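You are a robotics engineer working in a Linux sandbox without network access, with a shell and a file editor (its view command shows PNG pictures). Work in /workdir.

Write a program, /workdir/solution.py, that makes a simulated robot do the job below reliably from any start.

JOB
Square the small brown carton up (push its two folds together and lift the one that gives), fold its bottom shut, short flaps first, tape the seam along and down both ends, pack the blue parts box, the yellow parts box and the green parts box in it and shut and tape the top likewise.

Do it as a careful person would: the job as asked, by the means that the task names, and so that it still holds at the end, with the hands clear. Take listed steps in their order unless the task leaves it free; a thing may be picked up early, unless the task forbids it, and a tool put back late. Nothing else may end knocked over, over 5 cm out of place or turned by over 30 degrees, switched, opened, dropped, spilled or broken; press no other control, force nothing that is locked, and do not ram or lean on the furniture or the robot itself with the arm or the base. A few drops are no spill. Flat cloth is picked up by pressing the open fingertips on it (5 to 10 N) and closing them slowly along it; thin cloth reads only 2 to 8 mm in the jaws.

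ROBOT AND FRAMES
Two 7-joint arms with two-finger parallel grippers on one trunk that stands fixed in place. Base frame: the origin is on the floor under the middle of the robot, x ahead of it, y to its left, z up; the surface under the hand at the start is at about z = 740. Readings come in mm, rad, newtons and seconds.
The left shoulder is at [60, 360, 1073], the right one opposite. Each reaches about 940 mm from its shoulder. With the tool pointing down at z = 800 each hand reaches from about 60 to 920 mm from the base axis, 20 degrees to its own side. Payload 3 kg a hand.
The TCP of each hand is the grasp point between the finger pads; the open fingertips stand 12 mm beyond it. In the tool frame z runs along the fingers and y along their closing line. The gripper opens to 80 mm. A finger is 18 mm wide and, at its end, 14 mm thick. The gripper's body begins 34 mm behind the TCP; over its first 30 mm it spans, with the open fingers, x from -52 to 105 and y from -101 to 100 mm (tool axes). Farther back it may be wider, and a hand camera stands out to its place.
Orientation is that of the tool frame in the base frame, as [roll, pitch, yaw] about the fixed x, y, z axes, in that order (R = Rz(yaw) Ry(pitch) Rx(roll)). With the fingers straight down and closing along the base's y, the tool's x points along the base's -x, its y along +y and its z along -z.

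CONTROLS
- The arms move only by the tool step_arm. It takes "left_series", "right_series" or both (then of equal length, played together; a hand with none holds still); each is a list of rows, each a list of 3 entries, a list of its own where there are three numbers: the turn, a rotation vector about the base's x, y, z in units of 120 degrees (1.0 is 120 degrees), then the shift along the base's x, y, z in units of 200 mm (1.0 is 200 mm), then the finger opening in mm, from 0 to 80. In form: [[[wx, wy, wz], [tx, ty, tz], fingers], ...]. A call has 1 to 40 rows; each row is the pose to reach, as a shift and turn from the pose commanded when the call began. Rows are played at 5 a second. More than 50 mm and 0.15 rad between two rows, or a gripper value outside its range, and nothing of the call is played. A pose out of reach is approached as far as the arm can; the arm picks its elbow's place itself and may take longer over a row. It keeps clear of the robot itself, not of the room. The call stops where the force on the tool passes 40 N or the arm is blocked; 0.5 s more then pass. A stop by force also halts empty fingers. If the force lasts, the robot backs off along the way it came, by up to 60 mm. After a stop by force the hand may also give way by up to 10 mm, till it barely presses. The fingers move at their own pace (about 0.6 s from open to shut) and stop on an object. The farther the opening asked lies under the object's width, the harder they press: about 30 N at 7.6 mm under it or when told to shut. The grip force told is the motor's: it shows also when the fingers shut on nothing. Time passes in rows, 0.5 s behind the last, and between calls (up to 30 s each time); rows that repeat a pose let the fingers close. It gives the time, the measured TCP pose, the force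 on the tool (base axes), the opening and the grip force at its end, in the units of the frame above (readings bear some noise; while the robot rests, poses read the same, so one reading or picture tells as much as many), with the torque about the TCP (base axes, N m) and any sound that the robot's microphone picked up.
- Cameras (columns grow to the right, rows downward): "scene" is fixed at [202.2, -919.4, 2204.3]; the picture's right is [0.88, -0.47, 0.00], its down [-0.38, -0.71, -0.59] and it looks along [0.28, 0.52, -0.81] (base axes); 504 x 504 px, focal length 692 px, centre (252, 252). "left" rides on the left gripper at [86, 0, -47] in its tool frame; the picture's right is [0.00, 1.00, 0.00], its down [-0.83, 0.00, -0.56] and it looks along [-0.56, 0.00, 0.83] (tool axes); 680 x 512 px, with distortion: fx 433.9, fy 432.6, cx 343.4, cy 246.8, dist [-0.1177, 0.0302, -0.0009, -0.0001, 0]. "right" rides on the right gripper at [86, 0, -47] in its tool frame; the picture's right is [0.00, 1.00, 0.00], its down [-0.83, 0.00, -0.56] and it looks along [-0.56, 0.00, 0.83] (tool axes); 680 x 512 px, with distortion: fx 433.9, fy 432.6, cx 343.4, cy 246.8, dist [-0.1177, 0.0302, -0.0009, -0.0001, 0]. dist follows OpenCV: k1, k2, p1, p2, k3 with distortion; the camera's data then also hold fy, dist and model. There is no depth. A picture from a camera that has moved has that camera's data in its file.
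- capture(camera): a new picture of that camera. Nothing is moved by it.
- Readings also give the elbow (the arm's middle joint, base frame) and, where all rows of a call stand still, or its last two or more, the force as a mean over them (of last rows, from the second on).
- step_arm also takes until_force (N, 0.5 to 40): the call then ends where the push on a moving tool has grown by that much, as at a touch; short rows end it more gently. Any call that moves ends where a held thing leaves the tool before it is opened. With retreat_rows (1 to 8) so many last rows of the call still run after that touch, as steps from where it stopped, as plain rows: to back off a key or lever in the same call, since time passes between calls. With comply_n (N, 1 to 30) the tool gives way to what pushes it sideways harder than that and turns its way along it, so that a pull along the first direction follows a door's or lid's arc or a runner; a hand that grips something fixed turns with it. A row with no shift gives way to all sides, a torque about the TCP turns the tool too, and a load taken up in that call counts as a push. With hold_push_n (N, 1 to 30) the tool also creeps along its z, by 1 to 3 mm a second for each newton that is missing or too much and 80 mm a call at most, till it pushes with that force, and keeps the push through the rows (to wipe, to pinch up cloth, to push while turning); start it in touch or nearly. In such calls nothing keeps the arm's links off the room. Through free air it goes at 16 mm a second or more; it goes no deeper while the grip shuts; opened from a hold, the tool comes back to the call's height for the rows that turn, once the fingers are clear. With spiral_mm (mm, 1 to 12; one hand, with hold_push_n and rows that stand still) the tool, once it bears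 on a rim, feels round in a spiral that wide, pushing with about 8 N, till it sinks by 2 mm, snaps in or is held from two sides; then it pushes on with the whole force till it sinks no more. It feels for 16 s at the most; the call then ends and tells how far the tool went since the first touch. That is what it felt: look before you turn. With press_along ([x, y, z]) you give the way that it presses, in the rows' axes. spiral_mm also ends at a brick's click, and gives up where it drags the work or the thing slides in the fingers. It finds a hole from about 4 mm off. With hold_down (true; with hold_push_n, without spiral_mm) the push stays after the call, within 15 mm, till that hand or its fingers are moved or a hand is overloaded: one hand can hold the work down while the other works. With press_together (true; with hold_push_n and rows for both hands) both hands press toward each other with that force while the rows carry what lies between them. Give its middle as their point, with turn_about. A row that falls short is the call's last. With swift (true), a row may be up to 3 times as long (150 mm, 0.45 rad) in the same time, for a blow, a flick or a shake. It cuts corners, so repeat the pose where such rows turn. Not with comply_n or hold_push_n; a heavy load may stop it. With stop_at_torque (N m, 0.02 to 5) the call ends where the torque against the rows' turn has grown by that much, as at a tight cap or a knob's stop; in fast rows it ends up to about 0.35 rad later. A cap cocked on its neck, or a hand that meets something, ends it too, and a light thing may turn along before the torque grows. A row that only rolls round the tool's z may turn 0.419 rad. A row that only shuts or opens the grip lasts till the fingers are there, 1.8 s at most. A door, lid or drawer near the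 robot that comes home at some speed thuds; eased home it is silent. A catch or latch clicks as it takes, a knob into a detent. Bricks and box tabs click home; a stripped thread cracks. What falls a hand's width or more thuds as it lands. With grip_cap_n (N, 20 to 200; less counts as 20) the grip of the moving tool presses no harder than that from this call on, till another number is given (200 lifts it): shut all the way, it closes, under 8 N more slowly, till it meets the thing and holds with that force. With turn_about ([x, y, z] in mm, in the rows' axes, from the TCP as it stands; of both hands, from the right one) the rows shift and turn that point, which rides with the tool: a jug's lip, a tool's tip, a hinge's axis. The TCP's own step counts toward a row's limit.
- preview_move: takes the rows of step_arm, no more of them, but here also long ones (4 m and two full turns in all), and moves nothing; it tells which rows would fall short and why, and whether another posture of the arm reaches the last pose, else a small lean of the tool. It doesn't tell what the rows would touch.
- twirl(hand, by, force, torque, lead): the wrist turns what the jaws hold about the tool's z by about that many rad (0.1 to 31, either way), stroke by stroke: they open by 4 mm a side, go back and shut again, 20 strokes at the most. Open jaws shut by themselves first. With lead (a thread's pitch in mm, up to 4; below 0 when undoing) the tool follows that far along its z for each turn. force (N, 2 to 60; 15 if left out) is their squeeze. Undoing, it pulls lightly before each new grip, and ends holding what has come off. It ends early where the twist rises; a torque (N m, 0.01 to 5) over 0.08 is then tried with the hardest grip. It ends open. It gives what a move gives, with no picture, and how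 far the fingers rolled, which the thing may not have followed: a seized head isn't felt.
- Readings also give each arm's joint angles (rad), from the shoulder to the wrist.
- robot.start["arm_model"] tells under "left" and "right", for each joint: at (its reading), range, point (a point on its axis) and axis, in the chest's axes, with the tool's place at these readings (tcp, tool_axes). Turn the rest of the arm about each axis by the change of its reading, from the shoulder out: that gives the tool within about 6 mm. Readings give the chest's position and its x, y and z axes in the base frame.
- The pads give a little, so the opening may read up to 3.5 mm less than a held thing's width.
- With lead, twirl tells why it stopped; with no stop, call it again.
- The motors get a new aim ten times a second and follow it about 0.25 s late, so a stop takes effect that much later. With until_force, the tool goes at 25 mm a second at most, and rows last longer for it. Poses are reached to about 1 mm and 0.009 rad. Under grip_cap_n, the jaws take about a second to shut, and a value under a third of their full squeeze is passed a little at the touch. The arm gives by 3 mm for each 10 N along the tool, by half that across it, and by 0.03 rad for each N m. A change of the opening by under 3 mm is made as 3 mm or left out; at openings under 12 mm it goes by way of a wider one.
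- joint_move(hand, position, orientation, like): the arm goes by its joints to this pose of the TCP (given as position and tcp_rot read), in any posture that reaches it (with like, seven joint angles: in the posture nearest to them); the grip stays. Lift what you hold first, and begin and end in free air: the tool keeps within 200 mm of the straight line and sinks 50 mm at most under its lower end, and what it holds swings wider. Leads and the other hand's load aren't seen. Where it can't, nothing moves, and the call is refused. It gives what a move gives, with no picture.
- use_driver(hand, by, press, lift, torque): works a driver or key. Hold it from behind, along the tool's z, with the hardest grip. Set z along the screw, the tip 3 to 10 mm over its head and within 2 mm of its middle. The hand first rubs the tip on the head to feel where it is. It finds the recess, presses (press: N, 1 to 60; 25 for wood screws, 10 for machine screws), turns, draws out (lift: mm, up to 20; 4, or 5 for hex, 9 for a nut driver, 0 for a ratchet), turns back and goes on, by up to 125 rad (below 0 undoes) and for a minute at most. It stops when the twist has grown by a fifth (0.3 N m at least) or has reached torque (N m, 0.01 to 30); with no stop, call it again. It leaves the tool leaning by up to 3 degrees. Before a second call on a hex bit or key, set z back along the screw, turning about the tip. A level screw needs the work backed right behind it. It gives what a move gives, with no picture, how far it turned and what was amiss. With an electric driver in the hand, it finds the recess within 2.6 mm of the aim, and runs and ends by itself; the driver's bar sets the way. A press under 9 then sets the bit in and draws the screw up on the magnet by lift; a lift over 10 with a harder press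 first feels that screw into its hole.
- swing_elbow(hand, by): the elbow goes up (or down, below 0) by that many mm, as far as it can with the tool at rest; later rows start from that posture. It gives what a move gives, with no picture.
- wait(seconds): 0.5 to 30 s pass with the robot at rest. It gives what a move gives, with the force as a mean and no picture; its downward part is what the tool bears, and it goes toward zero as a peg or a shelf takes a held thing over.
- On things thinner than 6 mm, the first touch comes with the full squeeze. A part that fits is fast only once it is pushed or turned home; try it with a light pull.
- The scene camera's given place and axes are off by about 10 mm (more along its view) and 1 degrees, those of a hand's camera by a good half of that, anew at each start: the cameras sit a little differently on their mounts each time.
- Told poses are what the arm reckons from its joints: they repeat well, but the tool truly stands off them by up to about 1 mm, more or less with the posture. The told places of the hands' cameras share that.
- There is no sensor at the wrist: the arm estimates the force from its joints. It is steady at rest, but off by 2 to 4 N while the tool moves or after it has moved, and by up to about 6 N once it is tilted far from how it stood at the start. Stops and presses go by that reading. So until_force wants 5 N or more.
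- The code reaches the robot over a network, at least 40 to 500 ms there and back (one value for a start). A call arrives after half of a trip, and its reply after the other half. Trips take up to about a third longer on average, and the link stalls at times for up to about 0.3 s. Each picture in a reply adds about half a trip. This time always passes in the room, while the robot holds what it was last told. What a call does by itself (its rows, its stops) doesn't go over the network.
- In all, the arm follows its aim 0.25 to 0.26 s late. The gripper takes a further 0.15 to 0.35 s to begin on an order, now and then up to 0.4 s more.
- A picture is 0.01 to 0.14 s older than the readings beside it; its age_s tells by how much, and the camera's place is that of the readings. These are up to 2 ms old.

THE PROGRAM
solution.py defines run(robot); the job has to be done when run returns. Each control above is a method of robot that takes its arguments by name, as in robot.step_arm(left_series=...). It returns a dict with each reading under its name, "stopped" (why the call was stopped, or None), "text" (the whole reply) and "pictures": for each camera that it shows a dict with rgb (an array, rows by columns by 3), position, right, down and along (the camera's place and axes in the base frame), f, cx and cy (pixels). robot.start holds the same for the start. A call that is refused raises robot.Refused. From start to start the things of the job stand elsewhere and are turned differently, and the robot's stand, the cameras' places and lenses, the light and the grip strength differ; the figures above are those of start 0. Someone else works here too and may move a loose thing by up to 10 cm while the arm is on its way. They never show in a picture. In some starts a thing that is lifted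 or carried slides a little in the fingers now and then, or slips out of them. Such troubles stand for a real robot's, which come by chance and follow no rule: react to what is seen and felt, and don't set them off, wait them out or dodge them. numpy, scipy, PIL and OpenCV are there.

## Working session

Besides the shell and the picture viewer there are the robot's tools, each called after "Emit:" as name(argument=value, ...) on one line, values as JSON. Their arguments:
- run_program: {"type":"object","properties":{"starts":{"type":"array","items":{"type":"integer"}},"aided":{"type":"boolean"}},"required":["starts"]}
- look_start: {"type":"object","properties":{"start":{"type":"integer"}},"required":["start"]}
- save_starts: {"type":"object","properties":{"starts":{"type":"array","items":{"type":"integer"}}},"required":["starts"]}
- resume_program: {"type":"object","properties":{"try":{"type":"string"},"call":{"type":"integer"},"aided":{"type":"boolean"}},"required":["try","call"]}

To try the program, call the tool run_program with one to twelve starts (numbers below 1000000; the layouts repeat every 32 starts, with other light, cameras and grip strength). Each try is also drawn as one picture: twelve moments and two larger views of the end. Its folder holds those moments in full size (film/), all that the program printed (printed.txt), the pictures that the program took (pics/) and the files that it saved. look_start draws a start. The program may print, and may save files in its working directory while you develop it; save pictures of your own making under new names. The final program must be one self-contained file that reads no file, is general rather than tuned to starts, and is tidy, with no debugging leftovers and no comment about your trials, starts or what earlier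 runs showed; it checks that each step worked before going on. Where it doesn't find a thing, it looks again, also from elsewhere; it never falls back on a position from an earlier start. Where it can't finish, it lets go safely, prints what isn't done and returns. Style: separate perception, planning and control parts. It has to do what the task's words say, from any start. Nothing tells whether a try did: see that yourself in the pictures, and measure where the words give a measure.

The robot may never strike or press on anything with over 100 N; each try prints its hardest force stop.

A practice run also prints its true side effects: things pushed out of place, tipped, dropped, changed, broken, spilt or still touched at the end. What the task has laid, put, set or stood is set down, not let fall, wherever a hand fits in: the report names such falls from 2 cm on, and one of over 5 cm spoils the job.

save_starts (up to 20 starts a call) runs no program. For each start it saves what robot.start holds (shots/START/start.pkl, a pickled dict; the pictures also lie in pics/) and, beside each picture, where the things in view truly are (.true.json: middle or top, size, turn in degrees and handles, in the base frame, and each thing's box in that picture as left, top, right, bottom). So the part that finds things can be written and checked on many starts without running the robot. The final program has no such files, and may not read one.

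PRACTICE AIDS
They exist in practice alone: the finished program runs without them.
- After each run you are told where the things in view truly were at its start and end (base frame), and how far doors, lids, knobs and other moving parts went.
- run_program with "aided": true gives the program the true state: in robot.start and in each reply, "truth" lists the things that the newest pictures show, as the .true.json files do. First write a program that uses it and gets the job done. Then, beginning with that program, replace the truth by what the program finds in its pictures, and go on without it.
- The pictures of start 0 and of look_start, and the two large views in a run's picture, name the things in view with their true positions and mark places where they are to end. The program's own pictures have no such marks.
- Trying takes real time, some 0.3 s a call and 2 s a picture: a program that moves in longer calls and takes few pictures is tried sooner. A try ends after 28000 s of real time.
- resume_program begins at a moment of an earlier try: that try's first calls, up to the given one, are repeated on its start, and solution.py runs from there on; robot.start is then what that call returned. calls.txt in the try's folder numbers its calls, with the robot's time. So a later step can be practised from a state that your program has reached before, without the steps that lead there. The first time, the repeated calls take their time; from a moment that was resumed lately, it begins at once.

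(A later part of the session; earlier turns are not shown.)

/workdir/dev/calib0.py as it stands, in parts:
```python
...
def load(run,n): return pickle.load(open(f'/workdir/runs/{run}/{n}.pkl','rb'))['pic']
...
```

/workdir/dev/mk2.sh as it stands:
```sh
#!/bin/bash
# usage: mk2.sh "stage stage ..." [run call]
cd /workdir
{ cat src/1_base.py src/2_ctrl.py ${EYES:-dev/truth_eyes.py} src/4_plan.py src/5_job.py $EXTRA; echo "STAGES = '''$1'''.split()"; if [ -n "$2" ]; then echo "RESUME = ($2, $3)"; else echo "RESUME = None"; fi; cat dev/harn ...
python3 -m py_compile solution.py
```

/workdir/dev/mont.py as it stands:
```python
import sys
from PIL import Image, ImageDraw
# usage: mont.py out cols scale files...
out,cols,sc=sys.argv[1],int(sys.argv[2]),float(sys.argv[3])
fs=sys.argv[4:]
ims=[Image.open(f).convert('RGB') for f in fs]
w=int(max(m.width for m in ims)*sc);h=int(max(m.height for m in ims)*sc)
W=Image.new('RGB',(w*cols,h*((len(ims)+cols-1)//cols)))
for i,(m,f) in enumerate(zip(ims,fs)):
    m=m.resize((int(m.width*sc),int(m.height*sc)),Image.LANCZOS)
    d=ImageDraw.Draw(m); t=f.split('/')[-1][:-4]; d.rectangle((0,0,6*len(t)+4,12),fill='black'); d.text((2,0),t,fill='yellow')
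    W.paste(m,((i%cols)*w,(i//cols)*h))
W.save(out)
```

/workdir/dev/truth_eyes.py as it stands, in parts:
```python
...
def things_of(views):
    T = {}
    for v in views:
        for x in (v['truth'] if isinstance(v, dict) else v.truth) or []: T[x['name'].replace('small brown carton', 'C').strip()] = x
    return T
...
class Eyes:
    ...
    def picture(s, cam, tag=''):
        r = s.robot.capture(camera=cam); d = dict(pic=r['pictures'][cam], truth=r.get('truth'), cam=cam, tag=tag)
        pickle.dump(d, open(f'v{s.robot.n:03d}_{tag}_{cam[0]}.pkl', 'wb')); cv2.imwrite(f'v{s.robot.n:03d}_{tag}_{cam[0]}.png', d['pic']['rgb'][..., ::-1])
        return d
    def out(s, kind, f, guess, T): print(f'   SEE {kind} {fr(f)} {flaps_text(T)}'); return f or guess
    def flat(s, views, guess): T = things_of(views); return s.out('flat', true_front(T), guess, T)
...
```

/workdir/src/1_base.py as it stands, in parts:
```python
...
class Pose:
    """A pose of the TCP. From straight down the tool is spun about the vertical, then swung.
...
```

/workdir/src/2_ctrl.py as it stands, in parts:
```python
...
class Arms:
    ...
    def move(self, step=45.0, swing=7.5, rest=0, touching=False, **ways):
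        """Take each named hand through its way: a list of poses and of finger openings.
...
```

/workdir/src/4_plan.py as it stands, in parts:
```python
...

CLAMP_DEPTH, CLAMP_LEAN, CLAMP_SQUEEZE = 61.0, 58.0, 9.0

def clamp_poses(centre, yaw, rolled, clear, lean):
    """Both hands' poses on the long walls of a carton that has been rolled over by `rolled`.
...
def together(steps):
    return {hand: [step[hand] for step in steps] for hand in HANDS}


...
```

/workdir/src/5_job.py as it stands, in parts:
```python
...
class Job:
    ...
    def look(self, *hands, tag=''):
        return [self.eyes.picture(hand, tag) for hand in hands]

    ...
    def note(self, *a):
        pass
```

Emit:
resume_program(try="runs/049_start10", call=147, aided=true)

```text
start 10: the program ran to its end; ended at 371 s after 14 calls; force stops 1, the hardest at 43 N; side effects: pc carton is still touched; pc carton back is still touched; picture: runs/050_start10/film.png
truly, at the start (base frame, mm): small brown carton middle [730.0, -100.0, 742.0], turned -90.0 degrees; blue parts box middle [915.0, 106.0, 760.0], turned 109.0 degrees; small brown carton inside top [685.0, -100.0, 828.0], turned -90.0 degrees; yellow parts box middle [658.0, 217.0, 760.0], turned 137.0 degrees; green parts box middle [815.0, 119.0, 760.0], turned 89.0 degrees; small brown carton back bottom flap middle [636.0, -270.0, 752.0], turned to 0.0 degrees (shut 90.0, open 0.0); small brown carton right bottom flap middle [640.0, -305.0, 745.0], turned to -0.0 degrees (shut 90.0, open 0.0); small brown carton back wall middle [730.0, -270.0, 752.0], turned to 178.0 degrees (shut 90.0, open 0.0); small brown carton right wall middle [730.0, -305.0, 745.0], turned to 2.0 degrees (shut 90.0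, open 0.0); small brown carton front bottom flap middle [636.0, -100.0, 742.0], turned to 0.0 degrees (shut 90.0, open 0.0); small brown carton left bottom flap middle [640.0, -65.0, 749.0], turned to 0.0 degrees (shut 90.0, open 0.0); red button middle [640.0, 380.0, 746.0], turned -90.0 degrees; small brown carton back top flap middle [824.0, -270.0, 752.0], turned to 0.0 degrees (shut 90.0, open 0.0); small brown carton right top flap middle [820.0, -305.0, 745.0], turned to -0.0 degrees (shut 90.0, open 0.0); cream shaft socket middle [633.0, 459.0, 750.0], turned -80.0 degrees; small brown carton left wall middle [730.0, -65.0, 749.0], turned to 2.0 degrees (shut 90.0, open 0.0)
truly, at the end (base frame, mm): small brown carton middle [653.0, -295.0, 792.0], turned 170.0 degrees; small brown carton inside top [668.0, -209.0, 748.0], turned 170.0 degrees; yellow parts box middle [824.0, 270.0, 760.0], turned 179.0 degrees; green parts box middle [625.0, 160.0, 760.0], turned 89.0 degrees; small brown carton back top flap middle [678.0, -124.0, 886.0], turned to 1.4 degrees (shut 90.0, open 0.0); small brown carton back wall middle [678.0, -123.0, 792.0], turned to 92.0 degrees (shut 90.0, open 0.0); small brown carton front top flap middle [653.0, -294.0, 886.0], turned to 0.8 degrees (shut 90.0, open 0.0); small brown carton front bottom flap middle [661.0, -252.0, 742.0], turned to 90.1 degrees (shut 90.0, open 0.0); small brown carton back bottom flap middle [671.0, -165.0, 742.0], turned to 90.1 degrees (shut 90.0, open 0.0); small brown carton left bottom flap middle [743.0, -224.0, 746.0], turned to 89.9 degrees (shut 90.0, open 0.0); small brown carton right bottom flap middle [588.0, -193.0, 746.0], turned to 89.9 degrees (shut 90.0, open 0.0); small brown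 carton left wall middle [785.0, -230.0, 792.0], turned to 88.0 degrees (shut 90.0, open 0.0); small brown carton left top flap middle [785.0, -230.0, 882.0], turned to 0.3 degrees (shut 90.0, open 0.0); small brown carton right wall middle [546.0, -187.0, 792.0], turned to 88.0 degrees (shut 90.0, open 0.0); small brown carton right top flap middle [546.0, -187.0, 882.0], turned to 0.6 degrees (shut 90.0, open 0.0); red tape gun middle [755.0, -523.0, 769.0], turned 5.0 degrees
truly, parts that move: small brown carton back bottom flap turns from 90 (shut) to 0 (open) degrees: 0 at the start, -3 to 90.3 on the way, 90.1 at the end; small brown carton right bottom flap turns from 90 (shut) to 0 (open) degrees: -0 at the start, -0.2 to 120.2 on the way, 89.9 at the end; small brown carton back wall turns from 90 (shut) to 0 (open) degrees: 178 at the start, 90.1 to 178 on the way, 92 at the end; small brown carton right wall turns from 90 (shut) to 0 (open) degrees: 2 at the start, 2 to 89.9 on the way, 88 at the end; small brown carton front bottom flap turns from 90 (shut) to 0 (open) degrees: 0 at the start, -3.9 to 90.3 on the way, 90.1 at the end; small brown carton left bottom flap turns from 90 (shut) to 0 (open) degrees: 0 at the start, 0 to 117.2 on the way, 89.9 at the end; small brown carton back top flap turns from 90 (shut) to 0 (open) degrees: 0 at the start, -0.8 to 2.3 on the way, 1.4 at the end; small brown carton right top flap turns from 90 (shut) to 0 (open) degrees: -0 at the start, -0 to 1.5 on the way, 0.6 at the end
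== turn_over @147 t=343 [-0.3  1.   1.2  1.5 -0.   0.8 -1.3] [-0.9  0.7  0.7  1.6 -0.5  1.  -0.1]
   SEE standing [ 676. -226.  923.] 77.3 bbf=90 fbf=90 ftf=1 lbf=90 lw=88 rbf=90 rw=88
[152] clamped | l lag[10.  -4.1  0.6] F[13.7  1.8 -1.2] g14.1 | r lag[-9.1 -2.4  0.2] F[-14.8  -0.2  -0.9] g13.8 Mx-2 j4=2.09
[153] aloft | l lag[10.8 -4.   0.1] F[12.9  3.8  0. ] g14.1 | r lag[-9.1 -2.8 -0.4] F[-15.1   2.1  -1.6] g13.8 Mx20 j4=2.04
[154] rolled | l lag[10.9 -4.1  0.2] F[14.   2.7  1.4] g13.8 | r lag[-9.1 -2.1 -0.8] F[-15.7   2.9  -1. ] g14.1 Mx14 j4=2.00
[156] rolled | l lag[10.7 -2.9 -2.3] F[13.5  3.5 -3.8] g14.1 | r lag[-9.2 -2.5 -0.4] F[-15.4   0.2  -0.9] g14.1 Mx6 j4=1.98
[158] low | l lag[ 9.9 -3.4 12.2] F[12.   5.9 20.4] g14.4 | r lag[-8.3 -2.4 12.8] F[-10.8   3.3  29.9] g13.8 Mx24 j4=2.01
TROUBLE a move was halted (stopped in row 4 (left hand): the force on the tool passed its limit at 43 N (the readings are from after the stop); the commanded pose is now the measured one)
[160] at | l lag[0. 0. 0.] F[-2.  -1.  -0.9] g14.1 | r lag[0. 0. 0.] F[ 0.4 -0.2 -0.4] g13.8
{'left': array([ 693.8, -108.9,  840. ]), 'right': array([ 654.5, -313. ,  824.3])}
```

```bash
cd /workdir; python3 dev/mont.py /tmp/m.png 4 0.8 runs/050_start10/v15[5-9]_flip*.png runs/050_start10/v16*.png; python3 - <<'E'
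import pickle,glob
for f in sorted(glob.glob('/workdir/runs/050_start10/v15*_flip_s.pkl')):
    d=pickle.load(open(f,'rb'))
    print(f[-16:],[(x['name'][19:],x.get('centre') or x.get('top'),x.get('tilt')) for x in d['truth'] if 'carton' in x['name'] and ('wall' in x['name'] or x['name'][19:] in('','inside'))])
E
sed -n '/def turn_over/,/def see_boxes/p' src/5_job.py
```

```text
/v155_flip_s.pkl [('', [642.0, -292.0, 924.0], 90), ('inside', [685.0, -212.0, 957.0], None), ('back wall', [674.0, -122.0, 920.0], None), ('left wall', [568.0, -192.0, 1002.0], None), ('right wall', [748.0, -222.0, 841.0], None)]
/v157_flip_s.pkl [('', [642.0, -293.0, 955.0], 89), ('inside', [690.0, -213.0, 928.0], None), ('back wall', [668.0, -121.0, 953.0], None), ('left wall', [733.0, -222.0, 1047.0], None), ('right wall', [577.0, -191.0, 862.0], None)]
/v159_flip_s.pkl [('', [653.0, -294.0, 792.0], 90), ('back wall', [678.0, -122.0, 792.0], None), ('left wall', [785.0, -230.0, 792.0], None), ('right wall', [546.0, -187.0, 792.0], None)]
    def turn_over(self):
        arms, carton = self.arms, self.carton
        centre = carton.p - CLAMP_DEPTH * Z
        wide = clamp_poses(centre + 130 * Z, carton.yaw, 0, 70, CLAMP_LEAN)
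        arms.move(left=[14, wide['left']], right=[14, Pose((620, -450, 1080)), wide['right']])
        self.carton = carton = self.eyes.standing(self.look('left', 'right', tag='taped'), carton)
        centre, yaw, goal = carton.p - CLAMP_DEPTH * Z, carton.yaw, station(RIM_UPRIGHT)
        arms.move(**together([clamp_poses(centre + up * Z, yaw, 0, clear, CLAMP_LEAN) for up, clear in ((40, 35), (0, 12))]), step=20)
        arms.move(**clamp_poses(centre, yaw, 0, -CLAMP_SQUEEZE, CLAMP_LEAN), step=4, rest=2, touching=True)
        self.note('clamped', carton)
        aloft, down = vec(*goal.p[:2], 940), goal.p + (CLAMP_DEPTH - WALL_HEIGHT) * Z
        steps = [clamp_poses(centre + t * (aloft - centre), yaw + t * (goal.yaw - yaw), 0, -CLAMP_SQUEEZE, np.interp(t, [0.2, 1], [CLAMP_LEAN, 90]))
                 for t in np.linspace(0, 1, 11)[1:]]
        arms.move(**together(steps), rest=1, touching=True)
        self.note('aloft', carton)
        for angles in (range(5, 91, 5), range(95, 181, 5)):
            arms.move(**together([clamp_poses(aloft, goal.yaw, rolled, -CLAMP_SQUEEZE, 90) for rolled in angles]), rest=1, touching=True)
            self.note('rolled', carton)
            self.look('scene', tag='flip')
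        steps = [clamp_poses(aloft + t * (down + 15 * Z - aloft), goal.yaw, 180, -CLAMP_SQUEEZE, np.interp(t, [0, 0.7], [90, CLAMP_LEAN]))
                 for t in np.linspace(0, 1, 13)[1:]]
        arms.move(**together(steps), rest=1, touching=True)
        self.note('low', carton)
        self.look('scene', tag='flip')
        arms.move(**clamp_poses(down - 1 * Z, goal.yaw, 180, -CLAMP_SQUEEZE, CLAMP_LEAN), step=3, rest=1, touching=True)
        self.note('down', carton)
        arms.move(**clamp_poses(down, goal.yaw, 180, 15, CLAMP_LEAN), step=4)
        arms.move(**together([clamp_poses(down + up * Z, goal.yaw, 180, clear, CLAMP_LEAN) for up, clear in ((50, 45), (210, 70))]))
        self.carton = self.eyes.standing(self.look('left', 'right', tag='upright'), goal)
        arms.move(left=PARKED['left'], right=Pose((600, -380, 1100), spin=-60))

    def see_boxes(self, *hands):
```

View /tmp/m.png

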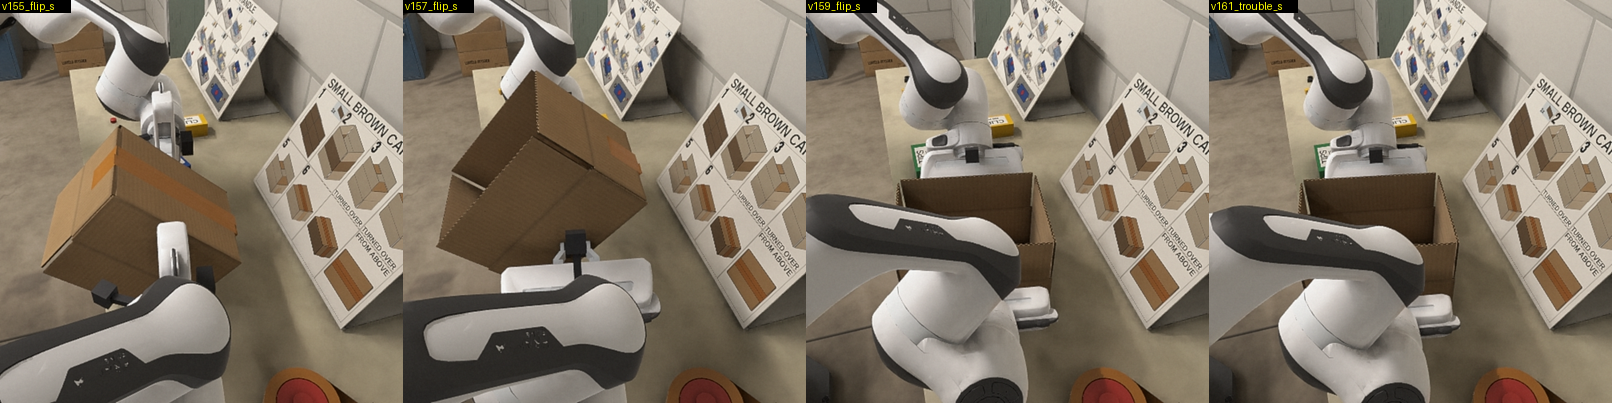

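```bash
cd /workdir; python3 - <<'E'
s=open('src/5_job.py').read()
s=s.replace("left=[14, wide['left']], right=[14, Pose","left=[80, wide['left']], right=[0, Pose")
s=s.replace("""        self.note('aloft', carton)
        for angles in (range(5, 91, 5), range(95, 181, 5)):""","""        self.note('aloft', carton)
        self.look('scene', tag='flip')
        for angles in (range(5, 46, 5), range(50, 91, 5), range(95, 181, 5)):""")
open('src/5_job.py','w').write(s)
s=open('dev/truth_eyes.py').read()
s=s.replace("        return d\n","""        if tag == 'flip':
            T = things_of([d]); a, b = [np.array(T.get('C ' + k + ' wall', {'centre': [0, 0, 0]})['centre']) for k in ('left', 'right')]; print('   FLIP', (a + b) / 2, np.degrees(np.arctan2((a - b)[2], -(a - b)[0])).round())
        return d
""")
open('dev/truth_eyes.py','w').write(s)
E
dev/mk2.sh "$(cat dev/ALL)" 49 147
```

```text
(no output)
```

Emit:
resume_program(try="runs/049_start10", call=147, aided=true)

```text
start 10: the program ran to its end; ended at 373 s after 17 calls; force stops 1, the hardest at 42 N; side effects: pc carton is still touched; pc carton back is still touched; picture: runs/051_start10/film.png
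truly, at the start (base frame, mm): small brown carton middle [730.0, -100.0, 742.0], turned -90.0 degrees; blue parts box middle [915.0, 106.0, 760.0], turned 109.0 degrees; small brown carton inside top [685.0, -100.0, 828.0], turned -90.0 degrees; yellow parts box middle [658.0, 217.0, 760.0], turned 137.0 degrees; green parts box middle [815.0, 119.0, 760.0], turned 89.0 degrees; small brown carton back bottom flap middle [636.0, -270.0, 752.0], turned to 0.0 degrees (shut 90.0, open 0.0); small brown carton right bottom flap middle [640.0, -305.0, 745.0], turned to -0.0 degrees (shut 90.0, open 0.0); small brown carton back wall middle [730.0, -270.0, 752.0], turned to 178.0 degrees (shut 90.0, open 0.0); small brown carton right wall middle [730.0, -305.0, 745.0], turned to 2.0 degrees (shut 90.0, open 0.0); small brown carton front bottom flap middle [636.0, -100.0, 742.0], turned to 0.0 degrees (shut 90.0, open 0.0); small brown carton left bottom flap middle [640.0, -65.0, 749.0], turned to 0.0 degrees (shut 90.0, open 0.0); red button middle [640.0, 380.0, 746.0], turned -90.0 degrees; small brown carton back top flap middle [824.0, -270.0, 752.0], turned to 0.0 degrees (shut 90.0, open 0.0); small brown carton right top flap middle [820.0, -305.0, 745.0], turned to -0.0 degrees (shut 90.0, open 0.0); cream shaft socket middle [633.0, 459.0, 750.0], turned -80.0 degrees; small brown carton left wall middle [730.0, -65.0, 749.0], turned to 2.0 degrees (shut 90.0, open 0.0)
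truly, at the end (base frame, mm): small brown carton middle [642.0, -293.0, 792.0], turned 170.0 degrees; small brown carton inside top [658.0, -208.0, 748.0], turned 170.0 degrees; yellow parts box middle [824.0, 270.0, 760.0], turned 179.0 degrees; green parts box middle [625.0, 160.0, 760.0], turned 89.0 degrees; small brown carton front top flap middle [643.0, -292.0, 886.0], turned to 1.3 degrees (shut 90.0, open 0.0); small brown carton back top flap middle [667.0, -122.0, 886.0], turned to 1.2 degrees (shut 90.0, open 0.0); small brown carton back wall middle [667.0, -121.0, 792.0], turned to 92.2 degrees (shut 90.0, open 0.0); small brown carton front bottom flap middle [650.0, -250.0, 742.0], turned to 90.1 degrees (shut 90.0, open 0.0); small brown carton back bottom flap middle [659.0, -163.0, 742.0], turned to 90.1 degrees (shut 90.0, open 0.0); small brown carton left top flap middle [775.0, -228.0, 882.0], turned to 0.0 degrees (shut 90.0, open 0.0); small brown carton left bottom flap middle [732.0, -222.0, 746.0], turned to 89.9 degrees (shut 90.0, open 0.0); small brown carton left wall middle [775.0, -228.0, 792.0], turned to 87.8 degrees (shut 90.0, open 0.0); small brown carton right bottom flap middle [577.0, -191.0, 746.0], turned to 89.9 degrees (shut 90.0, open 0.0); small brown carton right top flap middle [535.0, -185.0, 882.0], turned to 0.8 degrees (shut 90.0, open 0.0); small brown carton right wall middle [535.0, -185.0, 792.0], turned to 87.8 degrees (shut 90.0, open 0.0); red tape gun middle [755.0, -523.0, 769.0], turned 5.0 degrees
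truly, parts that move: small brown carton back bottom flap turns from 90 (shut) to 0 (open) degrees: 0 at the start, 0 to 90.3 on the way, 90.1 at the end; small brown carton right bottom flap turns from 90 (shut) to 0 (open) degrees: -0 at the start, -0 to 90 on the way, 89.9 at the end; small brown carton back wall turns from 90 (shut) to 0 (open) degrees: 178 at the start, 92.2 to 178 on the way, 92.2 at the end; small brown carton right wall turns from 90 (shut) to 0 (open) degrees: 2 at the start, 2 to 87.8 on the way, 87.8 at the end; small brown carton front bottom flap turns from 90 (shut) to 0 (open) degrees: 0 at the start, 0 to 90.2 on the way, 90.1 at the end; small brown carton left bottom flap turns from 90 (shut) to 0 (open) degrees: 0 at the start, 0 to 90 on the way, 89.9 at the end; small brown carton back top flap turns from 90 (shut) to 0 (open) degrees: 0 at the start, -0.1 to 1.2 on the way, 1.2 at the end; small brown carton right top flap turns from 90 (shut) to 0 (open) degrees: -0 at the start, -0 to 1.2 on the way, 0.8 at the end
== turn_over @147 t=343 [-0.3  1.   1.2  1.5 -0.   0.8 -1.3] [-0.9  0.7  0.7  1.6 -0.5  1.  -0.1]
   SEE standing [ 676. -226.  923.] 77.3 bbf=90 fbf=90 ftf=1 lbf=90 lw=88 rbf=90 rw=88
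[152] clamped | l lag[10.3 -3.4  0.9] F[13.8  1.7  0.3] g80.0 | r lag[-8.9 -2.5  0.6] F[-14.    0.7   0.3] g0.0 Mx-8 j4=2.10
[153] aloft | l lag[10.6 -3.4 -0.7] F[14.4  6.  -1.8] g80.0 | r lag[-9.2 -3.4 -0.5] F[-15.5  -0.1  -1.8] g0.0 Mx14 j4=2.04
   FLIP [ 675.5 -210.   909. ] 0.0
[155] rolled | l lag[11.3 -4.3  1. ] F[14.8  1.3  1.3] g80.0 | r lag[-8.5 -2.4  0.9] F[-16.6   3.3   2.7] g0.0 Mx-3 j4=2.01
   FLIP [ 661.5 -206.5  916.5] 30.0
[157] rolled | l lag[11.3 -3.9 -2.2] F[13.1  2.  -4.7] g80.0 | r lag[-8.6 -2.1 -0.5] F[-14.8   2.7  -0.1] g0.0 Mx4 j4=2.00
   FLIP [ 648.  -204.5  927.5] 65.0
[159] rolled | l lag[10.  -1.5 -1.8] F[15.1  6.8 -3.5] g80.0 | r lag[-9.8 -4.  -0.1] F[-14.3  -1.3   0.8] g0.0 Mx9 j4=1.98
   FLIP [ 662.  -208.5  964.5] 155.0
[161] low | l lag[ 9.8 -3.6 12. ] F[12.8  6.5 20.1] g80.0 | r lag[-8.5 -3.8 12.5] F[-12.4   0.6  30.2] g0.0 Mx9 j4=2.01
   FLIP [ 654.5 -206.5  792. ] 180.0
TROUBLE a move was halted (stopped in row 3 (right hand): the force on the tool passed its limit at 42 N (the readings are from after the stop); the commanded pose is now the measured one)
[163] at | l lag[0. 0. 0.] F[-3.1  2.5  1.2] g80.0 | r lag[0. 0. 0.] F[ 1.6 -0.1  4.4] g0.0
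{'left': array([ 693.2, -108.1,  840.9]), 'right': array([ 657.5, -312.9,  842. ])}
```

```bash
cd /workdir; cat > dev/x3.py <<'E'

def lift2(self):
    arms, carton = self.arms, self.carton
    centre, yaw = carton.p - CLAMP_DEPTH * Z, carton.yaw
    wide = clamp_poses(centre + 130 * Z, carton.yaw, 0, 70, CLAMP_LEAN)
    arms.move(left=[80, wide['left']], right=[0, Pose((620, -450, 1080)), wide['right']])
    for lean in (58, 75):
        arms.move(**together([clamp_poses(centre + up * Z, yaw, 0, clear, lean) for up, clear in ((40, 35), (0, 12))]), step=20)
        arms.move(**clamp_poses(centre, yaw, 0, -CLAMP_SQUEEZE, lean), step=4, rest=2, touching=True)
        self.look('scene', 'left', tag='flip')
        for up, l in ((15, lean), (30, lean), (30, lean + 8), (30, lean + 15), (30, 90), (30, lean), (3, lean)):
            arms.move(**clamp_poses(centre + up * Z, yaw, 0, -CLAMP_SQUEEZE, l), step=8, swing=4, rest=1, touching=True)
            self.note(f'{up} {l}', carton); self.look('scene', tag='flip')
        arms.move(**clamp_poses(centre, yaw, 0, 15, lean), step=4)
Job.lift2 = lift2
E
EXTRA=dev/x3.py dev/mk2.sh "survey clear_table draw_near square prop stand_up fold_short fold_long take_gun tape put_gun lift2" 49 147
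```

```text
(no output)
```

Emit:
resume_program(try="runs/049_start10", call=147, aided=true)

```text
start 10: the program ran to its end; ended at 389 s after 39 calls; force stops 0; side effects: none; picture: runs/052_start10/film.png
truly, at the start (base frame, mm): small brown carton middle [730.0, -100.0, 742.0], turned -90.0 degrees; blue parts box middle [915.0, 106.0, 760.0], turned 109.0 degrees; small brown carton inside top [685.0, -100.0, 828.0], turned -90.0 degrees; yellow parts box middle [658.0, 217.0, 760.0], turned 137.0 degrees; green parts box middle [815.0, 119.0, 760.0], turned 89.0 degrees; small brown carton back bottom flap middle [636.0, -270.0, 752.0], turned to 0.0 degrees (shut 90.0, open 0.0); small brown carton right bottom flap middle [640.0, -305.0, 745.0], turned to -0.0 degrees (shut 90.0, open 0.0); small brown carton back wall middle [730.0, -270.0, 752.0], turned to 178.0 degrees (shut 90.0, open 0.0); small brown carton right wall middle [730.0, -305.0, 745.0], turned to 2.0 degrees (shut 90.0, open 0.0); small brown carton front bottom flap middle [636.0, -100.0, 742.0], turned to 0.0 degrees (shut 90.0, open 0.0); small brown carton left bottom flap middle [640.0, -65.0, 749.0], turned to 0.0 degrees (shut 90.0, open 0.0); red button middle [640.0, 380.0, 746.0], turned -90.0 degrees; small brown carton back top flap middle [824.0, -270.0, 752.0], turned to 0.0 degrees (shut 90.0, open 0.0); small brown carton right top flap middle [820.0, -305.0, 745.0], turned to -0.0 degrees (shut 90.0, open 0.0); cream shaft socket middle [633.0, 459.0, 750.0], turned -80.0 degrees; small brown carton left wall middle [730.0, -65.0, 749.0], turned to 2.0 degrees (shut 90.0, open 0.0)
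truly, at the end (base frame, mm): small brown carton middle [654.0, -310.0, 876.0], turned -13.0 degrees; small brown carton inside top [673.0, -225.0, 921.0], turned -13.0 degrees; yellow parts box middle [824.0, 270.0, 760.0], turned 179.0 degrees; green parts box middle [625.0, 160.0, 760.0], turned 89.0 degrees; small brown carton back wall middle [699.0, -142.0, 876.0], turned to 92.3 degrees (shut 90.0, open 0.0); small brown carton front top flap middle [654.0, -309.0, 783.0], turned to 0.7 degrees (shut 90.0, open 0.0); small brown carton back top flap middle [699.0, -142.0, 783.0], turned to 0.1 degrees (shut 90.0, open 0.0); small brown carton front bottom flap middle [663.0, -268.0, 927.0], turned to 90.1 degrees (shut 90.0, open 0.0); small brown carton back bottom flap middle [689.0, -184.0, 927.0], turned to 90.0 degrees (shut 90.0, open 0.0); small brown carton left bottom flap middle [599.0, -210.0, 923.0], turned to 89.8 degrees (shut 90.0, open 0.0); small brown carton right bottom flap middle [753.0, -242.0, 923.0], turned to 89.8 degrees (shut 90.0, open 0.0); small brown carton left wall middle [558.0, -198.0, 876.0], turned to 87.7 degrees (shut 90.0, open 0.0); small brown carton right wall middle [795.0, -253.0, 876.0], turned to 87.7 degrees (shut 90.0, open 0.0); small brown carton left top flap middle [558.0, -198.0, 787.0], turned to 0.0 degrees (shut 90.0, open 0.0); small brown carton right top flap middle [795.0, -253.0, 787.0], turned to -0.0 degrees (shut 90.0, open 0.0); red tape gun middle [755.0, -523.0, 769.0], turned 5.0 degrees
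truly, parts that move: small brown carton back bottom flap turns from 90 (shut) to 0 (open) degrees: 0 at the start, 0 to 90.3 on the way, 90 at the end; small brown carton right bottom flap turns from 90 (shut) to 0 (open) degrees: -0 at the start, -0 to 90 on the way, 89.8 at the end; small brown carton back wall turns from 90 (shut) to 0 (open) degrees: 178 at the start, 92.3 to 178 on the way, 92.3 at the end; small brown carton right wall turns from 90 (shut) to 0 (open) degrees: 2 at the start, 2 to 87.7 on the way, 87.7 at the end; small brown carton front bottom flap turns from 90 (shut) to 0 (open) degrees: 0 at the start, 0 to 90.2 on the way, 90.1 at the end; small brown carton left bottom flap turns from 90 (shut) to 0 (open) degrees: 0 at the start, 0 to 90 on the way, 89.8 at the end; small brown carton back top flap turns from 90 (shut) to 0 (open) degrees: 0 at the start, 0 to 0.2 on the way, 0.1 at the end; small brown carton right top flap turns from 90 (shut) to 0 (open) degrees: -0 at the start, -0 to -0 on the way, -0 at the end
 1.2  1.5 -0.   0.8 -1.3] [-0.9  0.7  0.7  1.6 -0.5  1.  -0.1]
   FLIP [ 676.  -225.5  876. ] 0.0
   FLIP [ 676.  -225.5  876. ] 0.0
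[153] 15 58 | l lag[10.4 -2.8 -0.1] F[12.5  1.4  0.2] g80.0 | r lag[-9.1 -2.9  0.4] F[-14.8   0.2  -3. ] g0.0 Mx7 j4=2.11
   FLIP [ 397.5 -126.   438. ] -48.0
[155] 30 58 | l lag[10.2 -3.   0.6] F[14.5  2.  -0.2] g80.0 | r lag[-8.9 -2.3  0.7] F[-15.3   0.1  -1.7] g0.0 Mx13 j4=2.12
   FLIP [ 397.5 -126.   438. ] -48.0
[157] 30 66 | l lag[10.6 -3.2  0.6] F[12.3  1.5 -1.6] g80.0 | r lag[-8.9 -2.5  1. ] F[-14.3   0.2  -1.7] g0.0 Mx17 j4=2.10
   FLIP [ 677. -225.  876.] 0.0
[159] 30 73 | l lag[10.3 -3.4 -0. ] F[12.8  3.8  0.8] g80.0 | r lag[-9.2 -2.1  0.4] F[-13.9   1.3  -2.3] g0.0 Mx-2 j4=2.08
   FLIP [ 676.  -225.5  877. ] 0.0
[161] 30 90 | l lag[10.6 -3.7  0.1] F[13.8  1.8 -0.3] g80.0 | r lag[-9.  -2.5 -0.2] F[-14.4   3.5   1.9] g0.0 Mx4 j4=2.00
   FLIP [ 676. -225.  876.] 0.0
[163] 30 58 | l lag[10.4 -2.4 -0.1] F[12.9  0.7 -0.6] g80.0 | r lag[-8.5 -2.6  0.9] F[-14.8   1.6  -0.8] g0.0 Mx-8 j4=2.12
   FLIP [ 398.  -125.5  438. ] -48.0
[165] 3 58 | l lag[10.2 -3.   0.8] F[14.6  2.1 -0.8] g80.0 | r lag[-9.  -2.5  0.1] F[-13.5   0.8  -1. ] g0.0 Mx-1 j4=2.10
   FLIP [ 677. -225.  876.] 0.0
   FLIP [ 679.5 -226.5  876. ] 0.0
   FLIP [ 679.5 -226.5  876. ] 0.0
[172] 15 75 | l lag[10.  -3.3 -1.6] F[13.6  5.2 -3.5] g80.0 | r lag[-9.3 -2.6 -1.4] F[-14.7   0.7  -2.5] g0.0 Mx1 j4=2.06
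   FLIP [ 679.5 -226.   891. ] 0.0
[174] 30 75 | l lag[ 9.9 -3.3 -1.6] F[12.5  4.  -1.9] g80.0 | r lag[-9.5 -2.6 -1.4] F[-13.2   0.1  -1.7] g0.0 Mx9 j4=2.08
   FLIP [ 679.5 -226.5  906. ] 0.0
[176] 30 83 | l lag[10.5 -3.6 -1.2] F[12.7  4.9 -1.2] g80.0 | r lag[-8.8 -2.6 -1.4] F[-14.7  -0.8  -1.1] g0.0 Mx5 j4=2.04
   FLIP [ 680.  -225.5  906. ] 0.0
[178] 30 90 | l lag[ 9.8 -3.3 -2.2] F[13.3  4.8 -1.8] g80.0 | r lag[-9.6 -2.6 -1.6] F[-15.9  -0.   -1. ] g0.0 Mx-1 j4=2.01
   FLIP [ 679.5 -226.5  905.5] -0.0
[180] 30 90 | l lag[ 9.8 -3.4 -2.2] F[13.3  4.8 -1.9] g80.0 | r lag[-9.6 -2.6 -1.6] F[-15.8  -0.2  -1. ] g0.0 Mx-0 j4=2.01
   FLIP [ 679.5 -226.5  905.5] -0.0
[182] 30 75 | l lag[ 9.5 -3.5 -0.9] F[13.2  4.6 -0.9] g80.0 | r lag[-9.7 -2.7 -1.5] F[-14.3   1.1  -2.5] g0.0 Mx-3 j4=2.08
   FLIP [ 679.5 -226.5  906. ] 0.0
[184] 3 75 | l lag[ 9.8 -3.2 -1.3] F[14.3  4.3  0.3] g80.0 | r lag[-9.6 -2.3 -1.1] F[-14.2  -0.4  -0.7] g0.0 Mx-2 j4=2.05
   FLIP [ 679.5 -226.5  878.5] -0.0
== end @186 t=389 [-0.2  1.4  1.1  1.2  0.4  0.8 -1.9] [-1.3  1.2  1.1  2.   0.4  0.7 -2.1]
```

```bash
cd /workdir; python3 - <<'E'
s=open('dev/x3.py').read()
s=s.replace("for lean in (58, 75):","for lean in (75, 58, 66, 50):").replace("((15, lean), (30, lean), (30, lean + 8), (30, lean + 15), (30, 90), (30, lean), (3, lean))","((20, lean), (3, lean))").replace("self.look('scene', 'left', tag='flip')","self.look('left', 'right', tag='wall')").replace("self.look('scene', tag='flip')","self.look('left', 'right', tag='wall'); T = things_of(self.look('scene')); print([x['centre'][2] for n, x in T.items() if 'wall' in n])")
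open('dev/x3.py','w').write(s)
E
EXTRA=dev/x3.py dev/mk2.sh "survey clear_table draw_near square prop stand_up fold_short fold_long take_gun tape put_gun lift2" 49 147
```

```text
(no output)
```

Emit:
resume_program(try="runs/049_start10", call=147, aided=true)

```text
start 10: the program ran to its end; ended at 398 s after 53 calls; force stops 0; side effects: none; picture: runs/053_start10/film.png
truly, at the start (base frame, mm): small brown carton middle [730.0, -100.0, 742.0], turned -90.0 degrees; blue parts box middle [915.0, 106.0, 760.0], turned 109.0 degrees; small brown carton inside top [685.0, -100.0, 828.0], turned -90.0 degrees; yellow parts box middle [658.0, 217.0, 760.0], turned 137.0 degrees; green parts box middle [815.0, 119.0, 760.0], turned 89.0 degrees; small brown carton back bottom flap middle [636.0, -270.0, 752.0], turned to 0.0 degrees (shut 90.0, open 0.0); small brown carton right bottom flap middle [640.0, -305.0, 745.0], turned to -0.0 degrees (shut 90.0, open 0.0); small brown carton back wall middle [730.0, -270.0, 752.0], turned to 178.0 degrees (shut 90.0, open 0.0); small brown carton right wall middle [730.0, -305.0, 745.0], turned to 2.0 degrees (shut 90.0, open 0.0); small brown carton front bottom flap middle [636.0, -100.0, 742.0], turned to 0.0 degrees (shut 90.0, open 0.0); small brown carton left bottom flap middle [640.0, -65.0, 749.0], turned to 0.0 degrees (shut 90.0, open 0.0); red button middle [640.0, 380.0, 746.0], turned -90.0 degrees; small brown carton back top flap middle [824.0, -270.0, 752.0], turned to 0.0 degrees (shut 90.0, open 0.0); small brown carton right top flap middle [820.0, -305.0, 745.0], turned to -0.0 degrees (shut 90.0, open 0.0); cream shaft socket middle [633.0, 459.0, 750.0], turned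 -80.0 degrees; small brown carton left wall middle [730.0, -65.0, 749.0], turned to 2.0 degrees (shut 90.0, open 0.0)
truly, at the end (base frame, mm): small brown carton middle [654.0, -310.0, 876.0], turned -13.0 degrees; blue parts box middle [746.0, 125.0, 760.0], turned 109.0 degrees; small brown carton inside top [673.0, -225.0, 921.0], turned -13.0 degrees; green parts box middle [625.0, 160.0, 760.0], turned 89.0 degrees; small brown carton back wall middle [698.0, -142.0, 876.0], turned to 92.3 degrees (shut 90.0, open 0.0); small brown carton back bottom flap middle [689.0, -184.0, 927.0], turned to 90.0 degrees (shut 90.0, open 0.0); small brown carton front bottom flap middle [663.0, -267.0, 927.0], turned to 90.1 degrees (shut 90.0, open 0.0); small brown carton front top flap middle [654.0, -309.0, 783.0], turned to 0.7 degrees (shut 90.0, open 0.0); small brown carton back top flap middle [698.0, -142.0, 783.0], turned to 0.1 degrees (shut 90.0, open 0.0); small brown carton right bottom flap middle [753.0, -242.0, 923.0], turned to 89.8 degrees (shut 90.0, open 0.0); small brown carton left bottom flap middle [599.0, -210.0, 923.0], turned to 89.8 degrees (shut 90.0, open 0.0); small brown carton right wall middle [795.0, -253.0, 876.0], turned to 87.7 degrees (shut 90.0, open 0.0); red tape gun middle [755.0, -523.0, 769.0], turned 5.0 degrees; leaflet middle [1024.0, -185.0, 873.0], turned -90.0 degrees
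truly, parts that move: small brown carton back bottom flap turns from 90 (shut) to 0 (open) degrees: 0 at the start, 0 to 90.3 on the way, 90 at the end; small brown carton right bottom flap turns from 90 (shut) to 0 (open) degrees: -0 at the start, -0 to 90 on the way, 89.8 at the end; small brown carton back wall turns from 90 (shut) to 0 (open) degrees: 178 at the start, 92.3 to 178 on the way, 92.3 at the end; small brown carton right wall turns from 90 (shut) to 0 (open) degrees: 2 at the start, 2 to 87.7 on the way, 87.7 at the end; small brown carton front bottom flap turns from 90 (shut) to 0 (open) degrees: 0 at the start, 0 to 90.2 on the way, 90.1 at the end; small brown carton left bottom flap turns from 90 (shut) to 0 (open) degrees: 0 at the start, 0 to 90 on the way, 89.8 at the end; small brown carton back top flap turns from 90 (shut) to 0 (open) degrees: 0 at the start, 0 to 0.1 on the way, 0.1 at the end; small brown carton right top flap turns from 90 (shut) to 0 (open) degrees: -0 at the start, -0 to -0 on the way, -0 at the end
== lift2 @147 t=343 [-0.3  1.   1.2  1.5 -0.   0.8 -1.3] [-0.9  0.7  0.7  1.6 -0.5  1.  -0.1]
[153] 20 75 | l lag[ 9.8 -2.3 -0.5] F[14.4  4.2 -1.1] g80.0 | r lag[-9.8 -3.  -0.6] F[-13.7  -1.6  -2.6] g0.0 Mx-8 j4=2.06
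[895.0, 895.0, 895.0]
[157] 3 75 | l lag[ 9.6 -2.3 -0.3] F[13.1  5.1 -2.1] g80.0 | r lag[-9.8 -3.3 -0. ] F[-12.6  -0.3  -1.3] g0.0 Mx12 j4=2.04
[879.0, 878.0, 879.0]
[166] 20 58 | l lag[10.2 -3.9 -0.1] F[11.7  2.1  0. ] g80.0 | r lag[-9.1 -2.7 -0.1] F[-12.9   0.7  -1.5] g0.0 Mx-1 j4=2.11
[876.0, 876.0]
[170] 3 58 | l lag[10.3 -3.5  0.7] F[13.3  2.8  0.8] g80.0 | r lag[-8.9 -2.9  0.6] F[-14.2   1.   -1.9] g0.0 Mx-1 j4=2.10
[876.0, 876.0, 876.0]
[179] 20 66 | l lag[10.4 -3.9  0.7] F[14.7  1.8 -0.3] g80.0 | r lag[-8.8 -2.2 -0.8] F[-13.7   0.1  -0.8] g0.0 Mx4 j4=2.09
[876.0, 876.0, 876.0]
[183] 3 66 | l lag[10.  -3.7  0.7] F[13.2  4.2 -1.8] g80.0 | r lag[-9.3 -2.7 -0.3] F[-14.2   0.2  -1.2] g0.0 Mx-5 j4=2.08
[876.0, 876.0, 876.0]
[192] 20 50 | l lag[10.3 -3.4  0.9] F[15.4  2.3 -1.3] g80.0 | r lag[-9.  -2.4  0.5] F[-15.1   1.   -1.2] g0.0 Mx-8 j4=2.12
[876.0, 876.0]
[196] 3 50 | l lag[ 9.9 -3.2  0.3] F[14.   2.3 -0.2] g80.0 | r lag[-9.  -2.4  0.4] F[-15.   -1.2  -1.1] g0.0 Mx6 j4=2.12
[876.0, 876.0]
== end @200 t=398 [-0.1  1.2  0.9  1.3  0.   0.8 -1.5] [-1.1  0.8  1.   2.1  0.3  0.6 -1.9]
```

```bash
cd /workdir; python3 - <<'E'
s=open('src/4_plan.py').read()
s=s.replace("CLAMP_DEPTH, CLAMP_LEAN, CLAMP_SQUEEZE = 61.0, 58.0, 9.0","CLAMP_DEPTH, CLAMP_LEAN, CLAMP_SQUEEZE = 75.0, 78.0, 9.0")
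open('src/4_plan.py','w').write(s)
s=open('src/5_job.py').read()
s=s.replace("""        self.look('scene', tag='flip')
        for angles in (range(5, 46, 5), range(50, 91, 5), range(95, 181, 5)):""","""        for angles in (range(5, 91, 5), range(95, 181, 5)):""")
s=s.replace("((40, 35), (0, 12))","((60, 25), (0, 12))")
open('src/5_job.py','w').write(s)
E
dev/mk2.sh "$(cat dev/ALL)" 49 147
```

```text
(no output)
```

Emit:
resume_program(try="runs/049_start10", call=147, aided=true)

```text
start 10: the program ran to its end; ended at 516 s after 88 calls; force stops 0; side effects: pc clips is still touched; pc carton right top is still touched; picture: runs/054_start10/film.png
truly, at the start (base frame, mm): small brown carton middle [730.0, -100.0, 742.0], turned -90.0 degrees; blue parts box middle [915.0, 106.0, 760.0], turned 109.0 degrees; small brown carton inside top [685.0, -100.0, 828.0], turned -90.0 degrees; yellow parts box middle [658.0, 217.0, 760.0], turned 137.0 degrees; green parts box middle [815.0, 119.0, 760.0], turned 89.0 degrees; small brown carton back bottom flap middle [636.0, -270.0, 752.0], turned to 0.0 degrees (shut 90.0, open 0.0); small brown carton right bottom flap middle [640.0, -305.0, 745.0], turned to -0.0 degrees (shut 90.0, open 0.0); small brown carton back wall middle [730.0, -270.0, 752.0], turned to 178.0 degrees (shut 90.0, open 0.0); small brown carton right wall middle [730.0, -305.0, 745.0], turned to 2.0 degrees (shut 90.0, open 0.0); small brown carton front bottom flap middle [636.0, -100.0, 742.0], turned to 0.0 degrees (shut 90.0, open 0.0); small brown carton left bottom flap middle [640.0, -65.0, 749.0], turned to 0.0 degrees (shut 90.0, open 0.0); red button middle [640.0, 380.0, 746.0], turned -90.0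 degrees; small brown carton back top flap middle [824.0, -270.0, 752.0], turned to 0.0 degrees (shut 90.0, open 0.0); small brown carton right top flap middle [820.0, -305.0, 745.0], turned to -0.0 degrees (shut 90.0, open 0.0); cream shaft socket middle [633.0, 459.0, 750.0], turned -80.0 degrees; small brown carton left wall middle [730.0, -65.0, 749.0], turned to 2.0 degrees (shut 90.0, open 0.0)
truly, at the end (base frame, mm): small brown carton middle [658.0, -295.0, 792.0], turned 170.0 degrees; blue parts box middle [585.0, -174.0, 767.0], turned 81.0 degrees; yellow parts box middle [700.0, -191.0, 780.0], turned 80.0 degrees; green parts box middle [625.0, 160.0, 760.0], turned 89.0 degrees; small brown carton back bottom flap middle [674.0, -165.0, 742.0], turned to 90.1 degrees (shut 90.0, open 0.0); small brown carton back wall middle [682.0, -123.0, 792.0], turned to 92.3 degrees (shut 90.0, open 0.0); small brown carton left bottom flap middle [747.0, -224.0, 746.0], turned to 89.8 degrees (shut 90.0, open 0.0); small brown carton front bottom flap middle [665.0, -252.0, 742.0], turned to 90.1 degrees (shut 90.0, open 0.0); small brown carton left wall middle [790.0, -230.0, 792.0], turned to 87.7 degrees (shut 90.0, open 0.0); small brown carton back top flap middle [682.0, -123.0, 886.0], turned to 0.1 degrees (shut 90.0, open 0.0); small brown carton right bottom flap middle [592.0, -193.0, 745.0], turned to 89.8 degrees (shut 90.0, open 0.0); small brown carton left top flap middle [790.0, -230.0, 882.0], turned to -0.9 degrees (shut 90.0, open 0.0); small brown carton right wall middle [550.0, -187.0, 792.0], turned to 87.7 degrees (shut 90.0, open 0.0); small brown carton front top flap middle [658.0, -294.0, 886.0], turned to 0.5 degrees (shut 90.0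, open 0.0); small brown carton right top flap middle [551.0, -188.0, 882.0], turned to 2.4 degrees (shut 90.0, open 0.0); leaflet middle [1024.0, -185.0, 873.0], turned -90.0 degrees
truly, parts that move: small brown carton back bottom flap turns from 90 (shut) to 0 (open) degrees: 0 at the start, 0 to 90.3 on the way, 90.1 at the end; small brown carton right bottom flap turns from 90 (shut) to 0 (open) degrees: -0 at the start, -0 to 90 on the way, 89.8 at the end; small brown carton back wall turns from 90 (shut) to 0 (open) degrees: 178 at the start, 92.3 to 178 on the way, 92.3 at the end; small brown carton right wall turns from 90 (shut) to 0 (open) degrees: 2 at the start, 2 to 87.7 on the way, 87.7 at the end; small brown carton front bottom flap turns from 90 (shut) to 0 (open) degrees: 0 at the start, 0 to 90.2 on the way, 90.1 at the end; small brown carton left bottom flap turns from 90 (shut) to 0 (open) degrees: 0 at the start, 0 to 90 on the way, 89.8 at the end; small brown carton back top flap turns from 90 (shut) to 0 (open) degrees: 0 at the start, 0 to 0.1 on the way, 0.1 at the end; small brown carton right top flap turns from 90 (shut) to 0 (open) degrees: -0 at the start, -0 to 3.1 on the way, 2.4 at the end
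 0.7 -0.9 -0.8] g50.9 Mx30 j4=1.78
[201] beside | l lag[ 0.4  0.9 -0.1] F[-0.6  0.3 -0.5] g65.9 | r lag[ 1.2 -2.3  5.3] F[ 1.6  0.7 -0.2] g0.0 Mx-11 j4=1.85
[202] pushed | l lag[ 0.3  0.4 -0.4] F[-2.7 -0.4  0. ] g65.9 | r lag[ 0.   0.1 -0.4] F[-1.1 -0.8  0.1] g80.0 Mx15 j4=1.85
   SEE boxes b[585.0, -174.0, 767.0] 81 t0 y[824.0, 270.0, 760.0] 179 t0 g[625.0, 160.0, 760.0] 89 t0
   SEE standing [ 670.  -209.   839.6] 80.2 bbf=90 fbf=90 lbf=90 lw=88 rbf=90 rtf=1 rw=88
== pack('yellow',-1) @206 t=457 [ 0.3  0.3  0.1  1.7  0.4  1.1 -1.6] [-0.2  0.4  0.5  1.8 -0.2  1.  -1. ]
[206] [(np.str_('yellow'), 'lift', 'left', [740.0, -6.0])] | l lag[-0.3  0.3 -0.6] F[-1.1 -0.4  0.2] g65.9 | r lag[0. 0. 0.] F[ 1.3 -0.1 -1.7] g80.0
[208] parked right [-0.7 -0.3  0.2  2.4  0.1  1.1 -0.5] [-0.5 -0.3 -0.   2.4 -0.   1.1 -0.5] [ 449.9 -560.1 1080.7] | l lag[-0.5  0.  -0.8] F[-1.  -1.8  0.4] g65.9 | r lag[0. 0. 0.] F[0.2 1.4 0.2] g80.0
   SEE boxes b[585.0, -174.0, 767.0] 81 t0 y[824.0, 270.0, 760.0] 179 t0 g[625.0, 160.0, 760.0] 89 t0
   SEE boxes b[585.0, -174.0, 767.0] 81 t0 y[824.0, 270.0, 760.0] 179 t0 g[625.0, 160.0, 760.0] 89 t0
[214] picked | l lag[-0.1  0.2  0.2] F[ 0.8  0.6 -0.9] g50.9 | r lag[0.1 0.1 0. ] F[0.5 1.3 1.4] g80.0
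[217] set | l lag[0.2 0.2 0.5] F[-0.2 -0.8  2.1] g50.9 | r lag[0.  0.1 0. ] F[0.6 1.4 1.1] g80.0
   SEE boxes b[585.0, -174.0, 767.0] 81 t0 y[741.0, -6.0, 760.0] 30 t0 g[625.0, 160.0, 760.0] 89 t0
[221] parked left [ 0.  -0.4 -0.1  2.5 -0.   1.1 -0.4] [ 0.  -0.4 -0.1  2.5 -0.   1.1 -0.4] [ 479.7  380.3 1080.9] | l lag[0. 0. 0.] F[-0.2 -1.7 -0.6] g65.9 | r lag[0.  0.2 0. ] F[ 0.5  0.8 -0.3] g80.0
   SEE boxes y[741.0, -6.0, 760.0] 30 t0 g[625.0, 160.0, 760.0] 89 t0
   SEE boxes y[741.0, -6.0, 760.0] 30 t0 g[625.0, 160.0, 760.0] 89 t0
[227] picked | l lag[-0.2 -0.1 -0.4] F[ 0.8 -1.7  0. ] g65.9 | r lag[0.  0.  0.4] F[1.4 0.3 0.1] g50.9
   SEE boxes b[585.0, -174.0, 767.0] 81 t0 y[685.0, -191.0, 1002.0] 79 t9
   SEE standing [ 670.  -209.   839.6] 80.2 bbf=90 fbf=90 lbf=90 lw=88 rbf=90 rtf=1 rw=88
[233] inside | l lag[ 0.2  0.  -0.2] F[-2.  -1.2 -1.4] g65.9 | r lag[ 0.6 -0.5 -0.6] F[ 0.5  0.3 -1.4] g50.9 Mx7 j4=1.85
TROUBLE a move was halted (stopped in row 6 (right hand): the arm was blocked (forearm on something outside); the commanded pose is now the measured one)
[234] at | l lag[ 0.   0.1 -0.2] F[-0.6 -2.  -0.3] g65.9 | r lag[0. 0. 0.] F[ 1.   0.  -0.2] g50.9
{'left': array([ 653.8,   47.3, 1069.6]), 'right': array([ 699.8, -185.2,  791.7])}
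```

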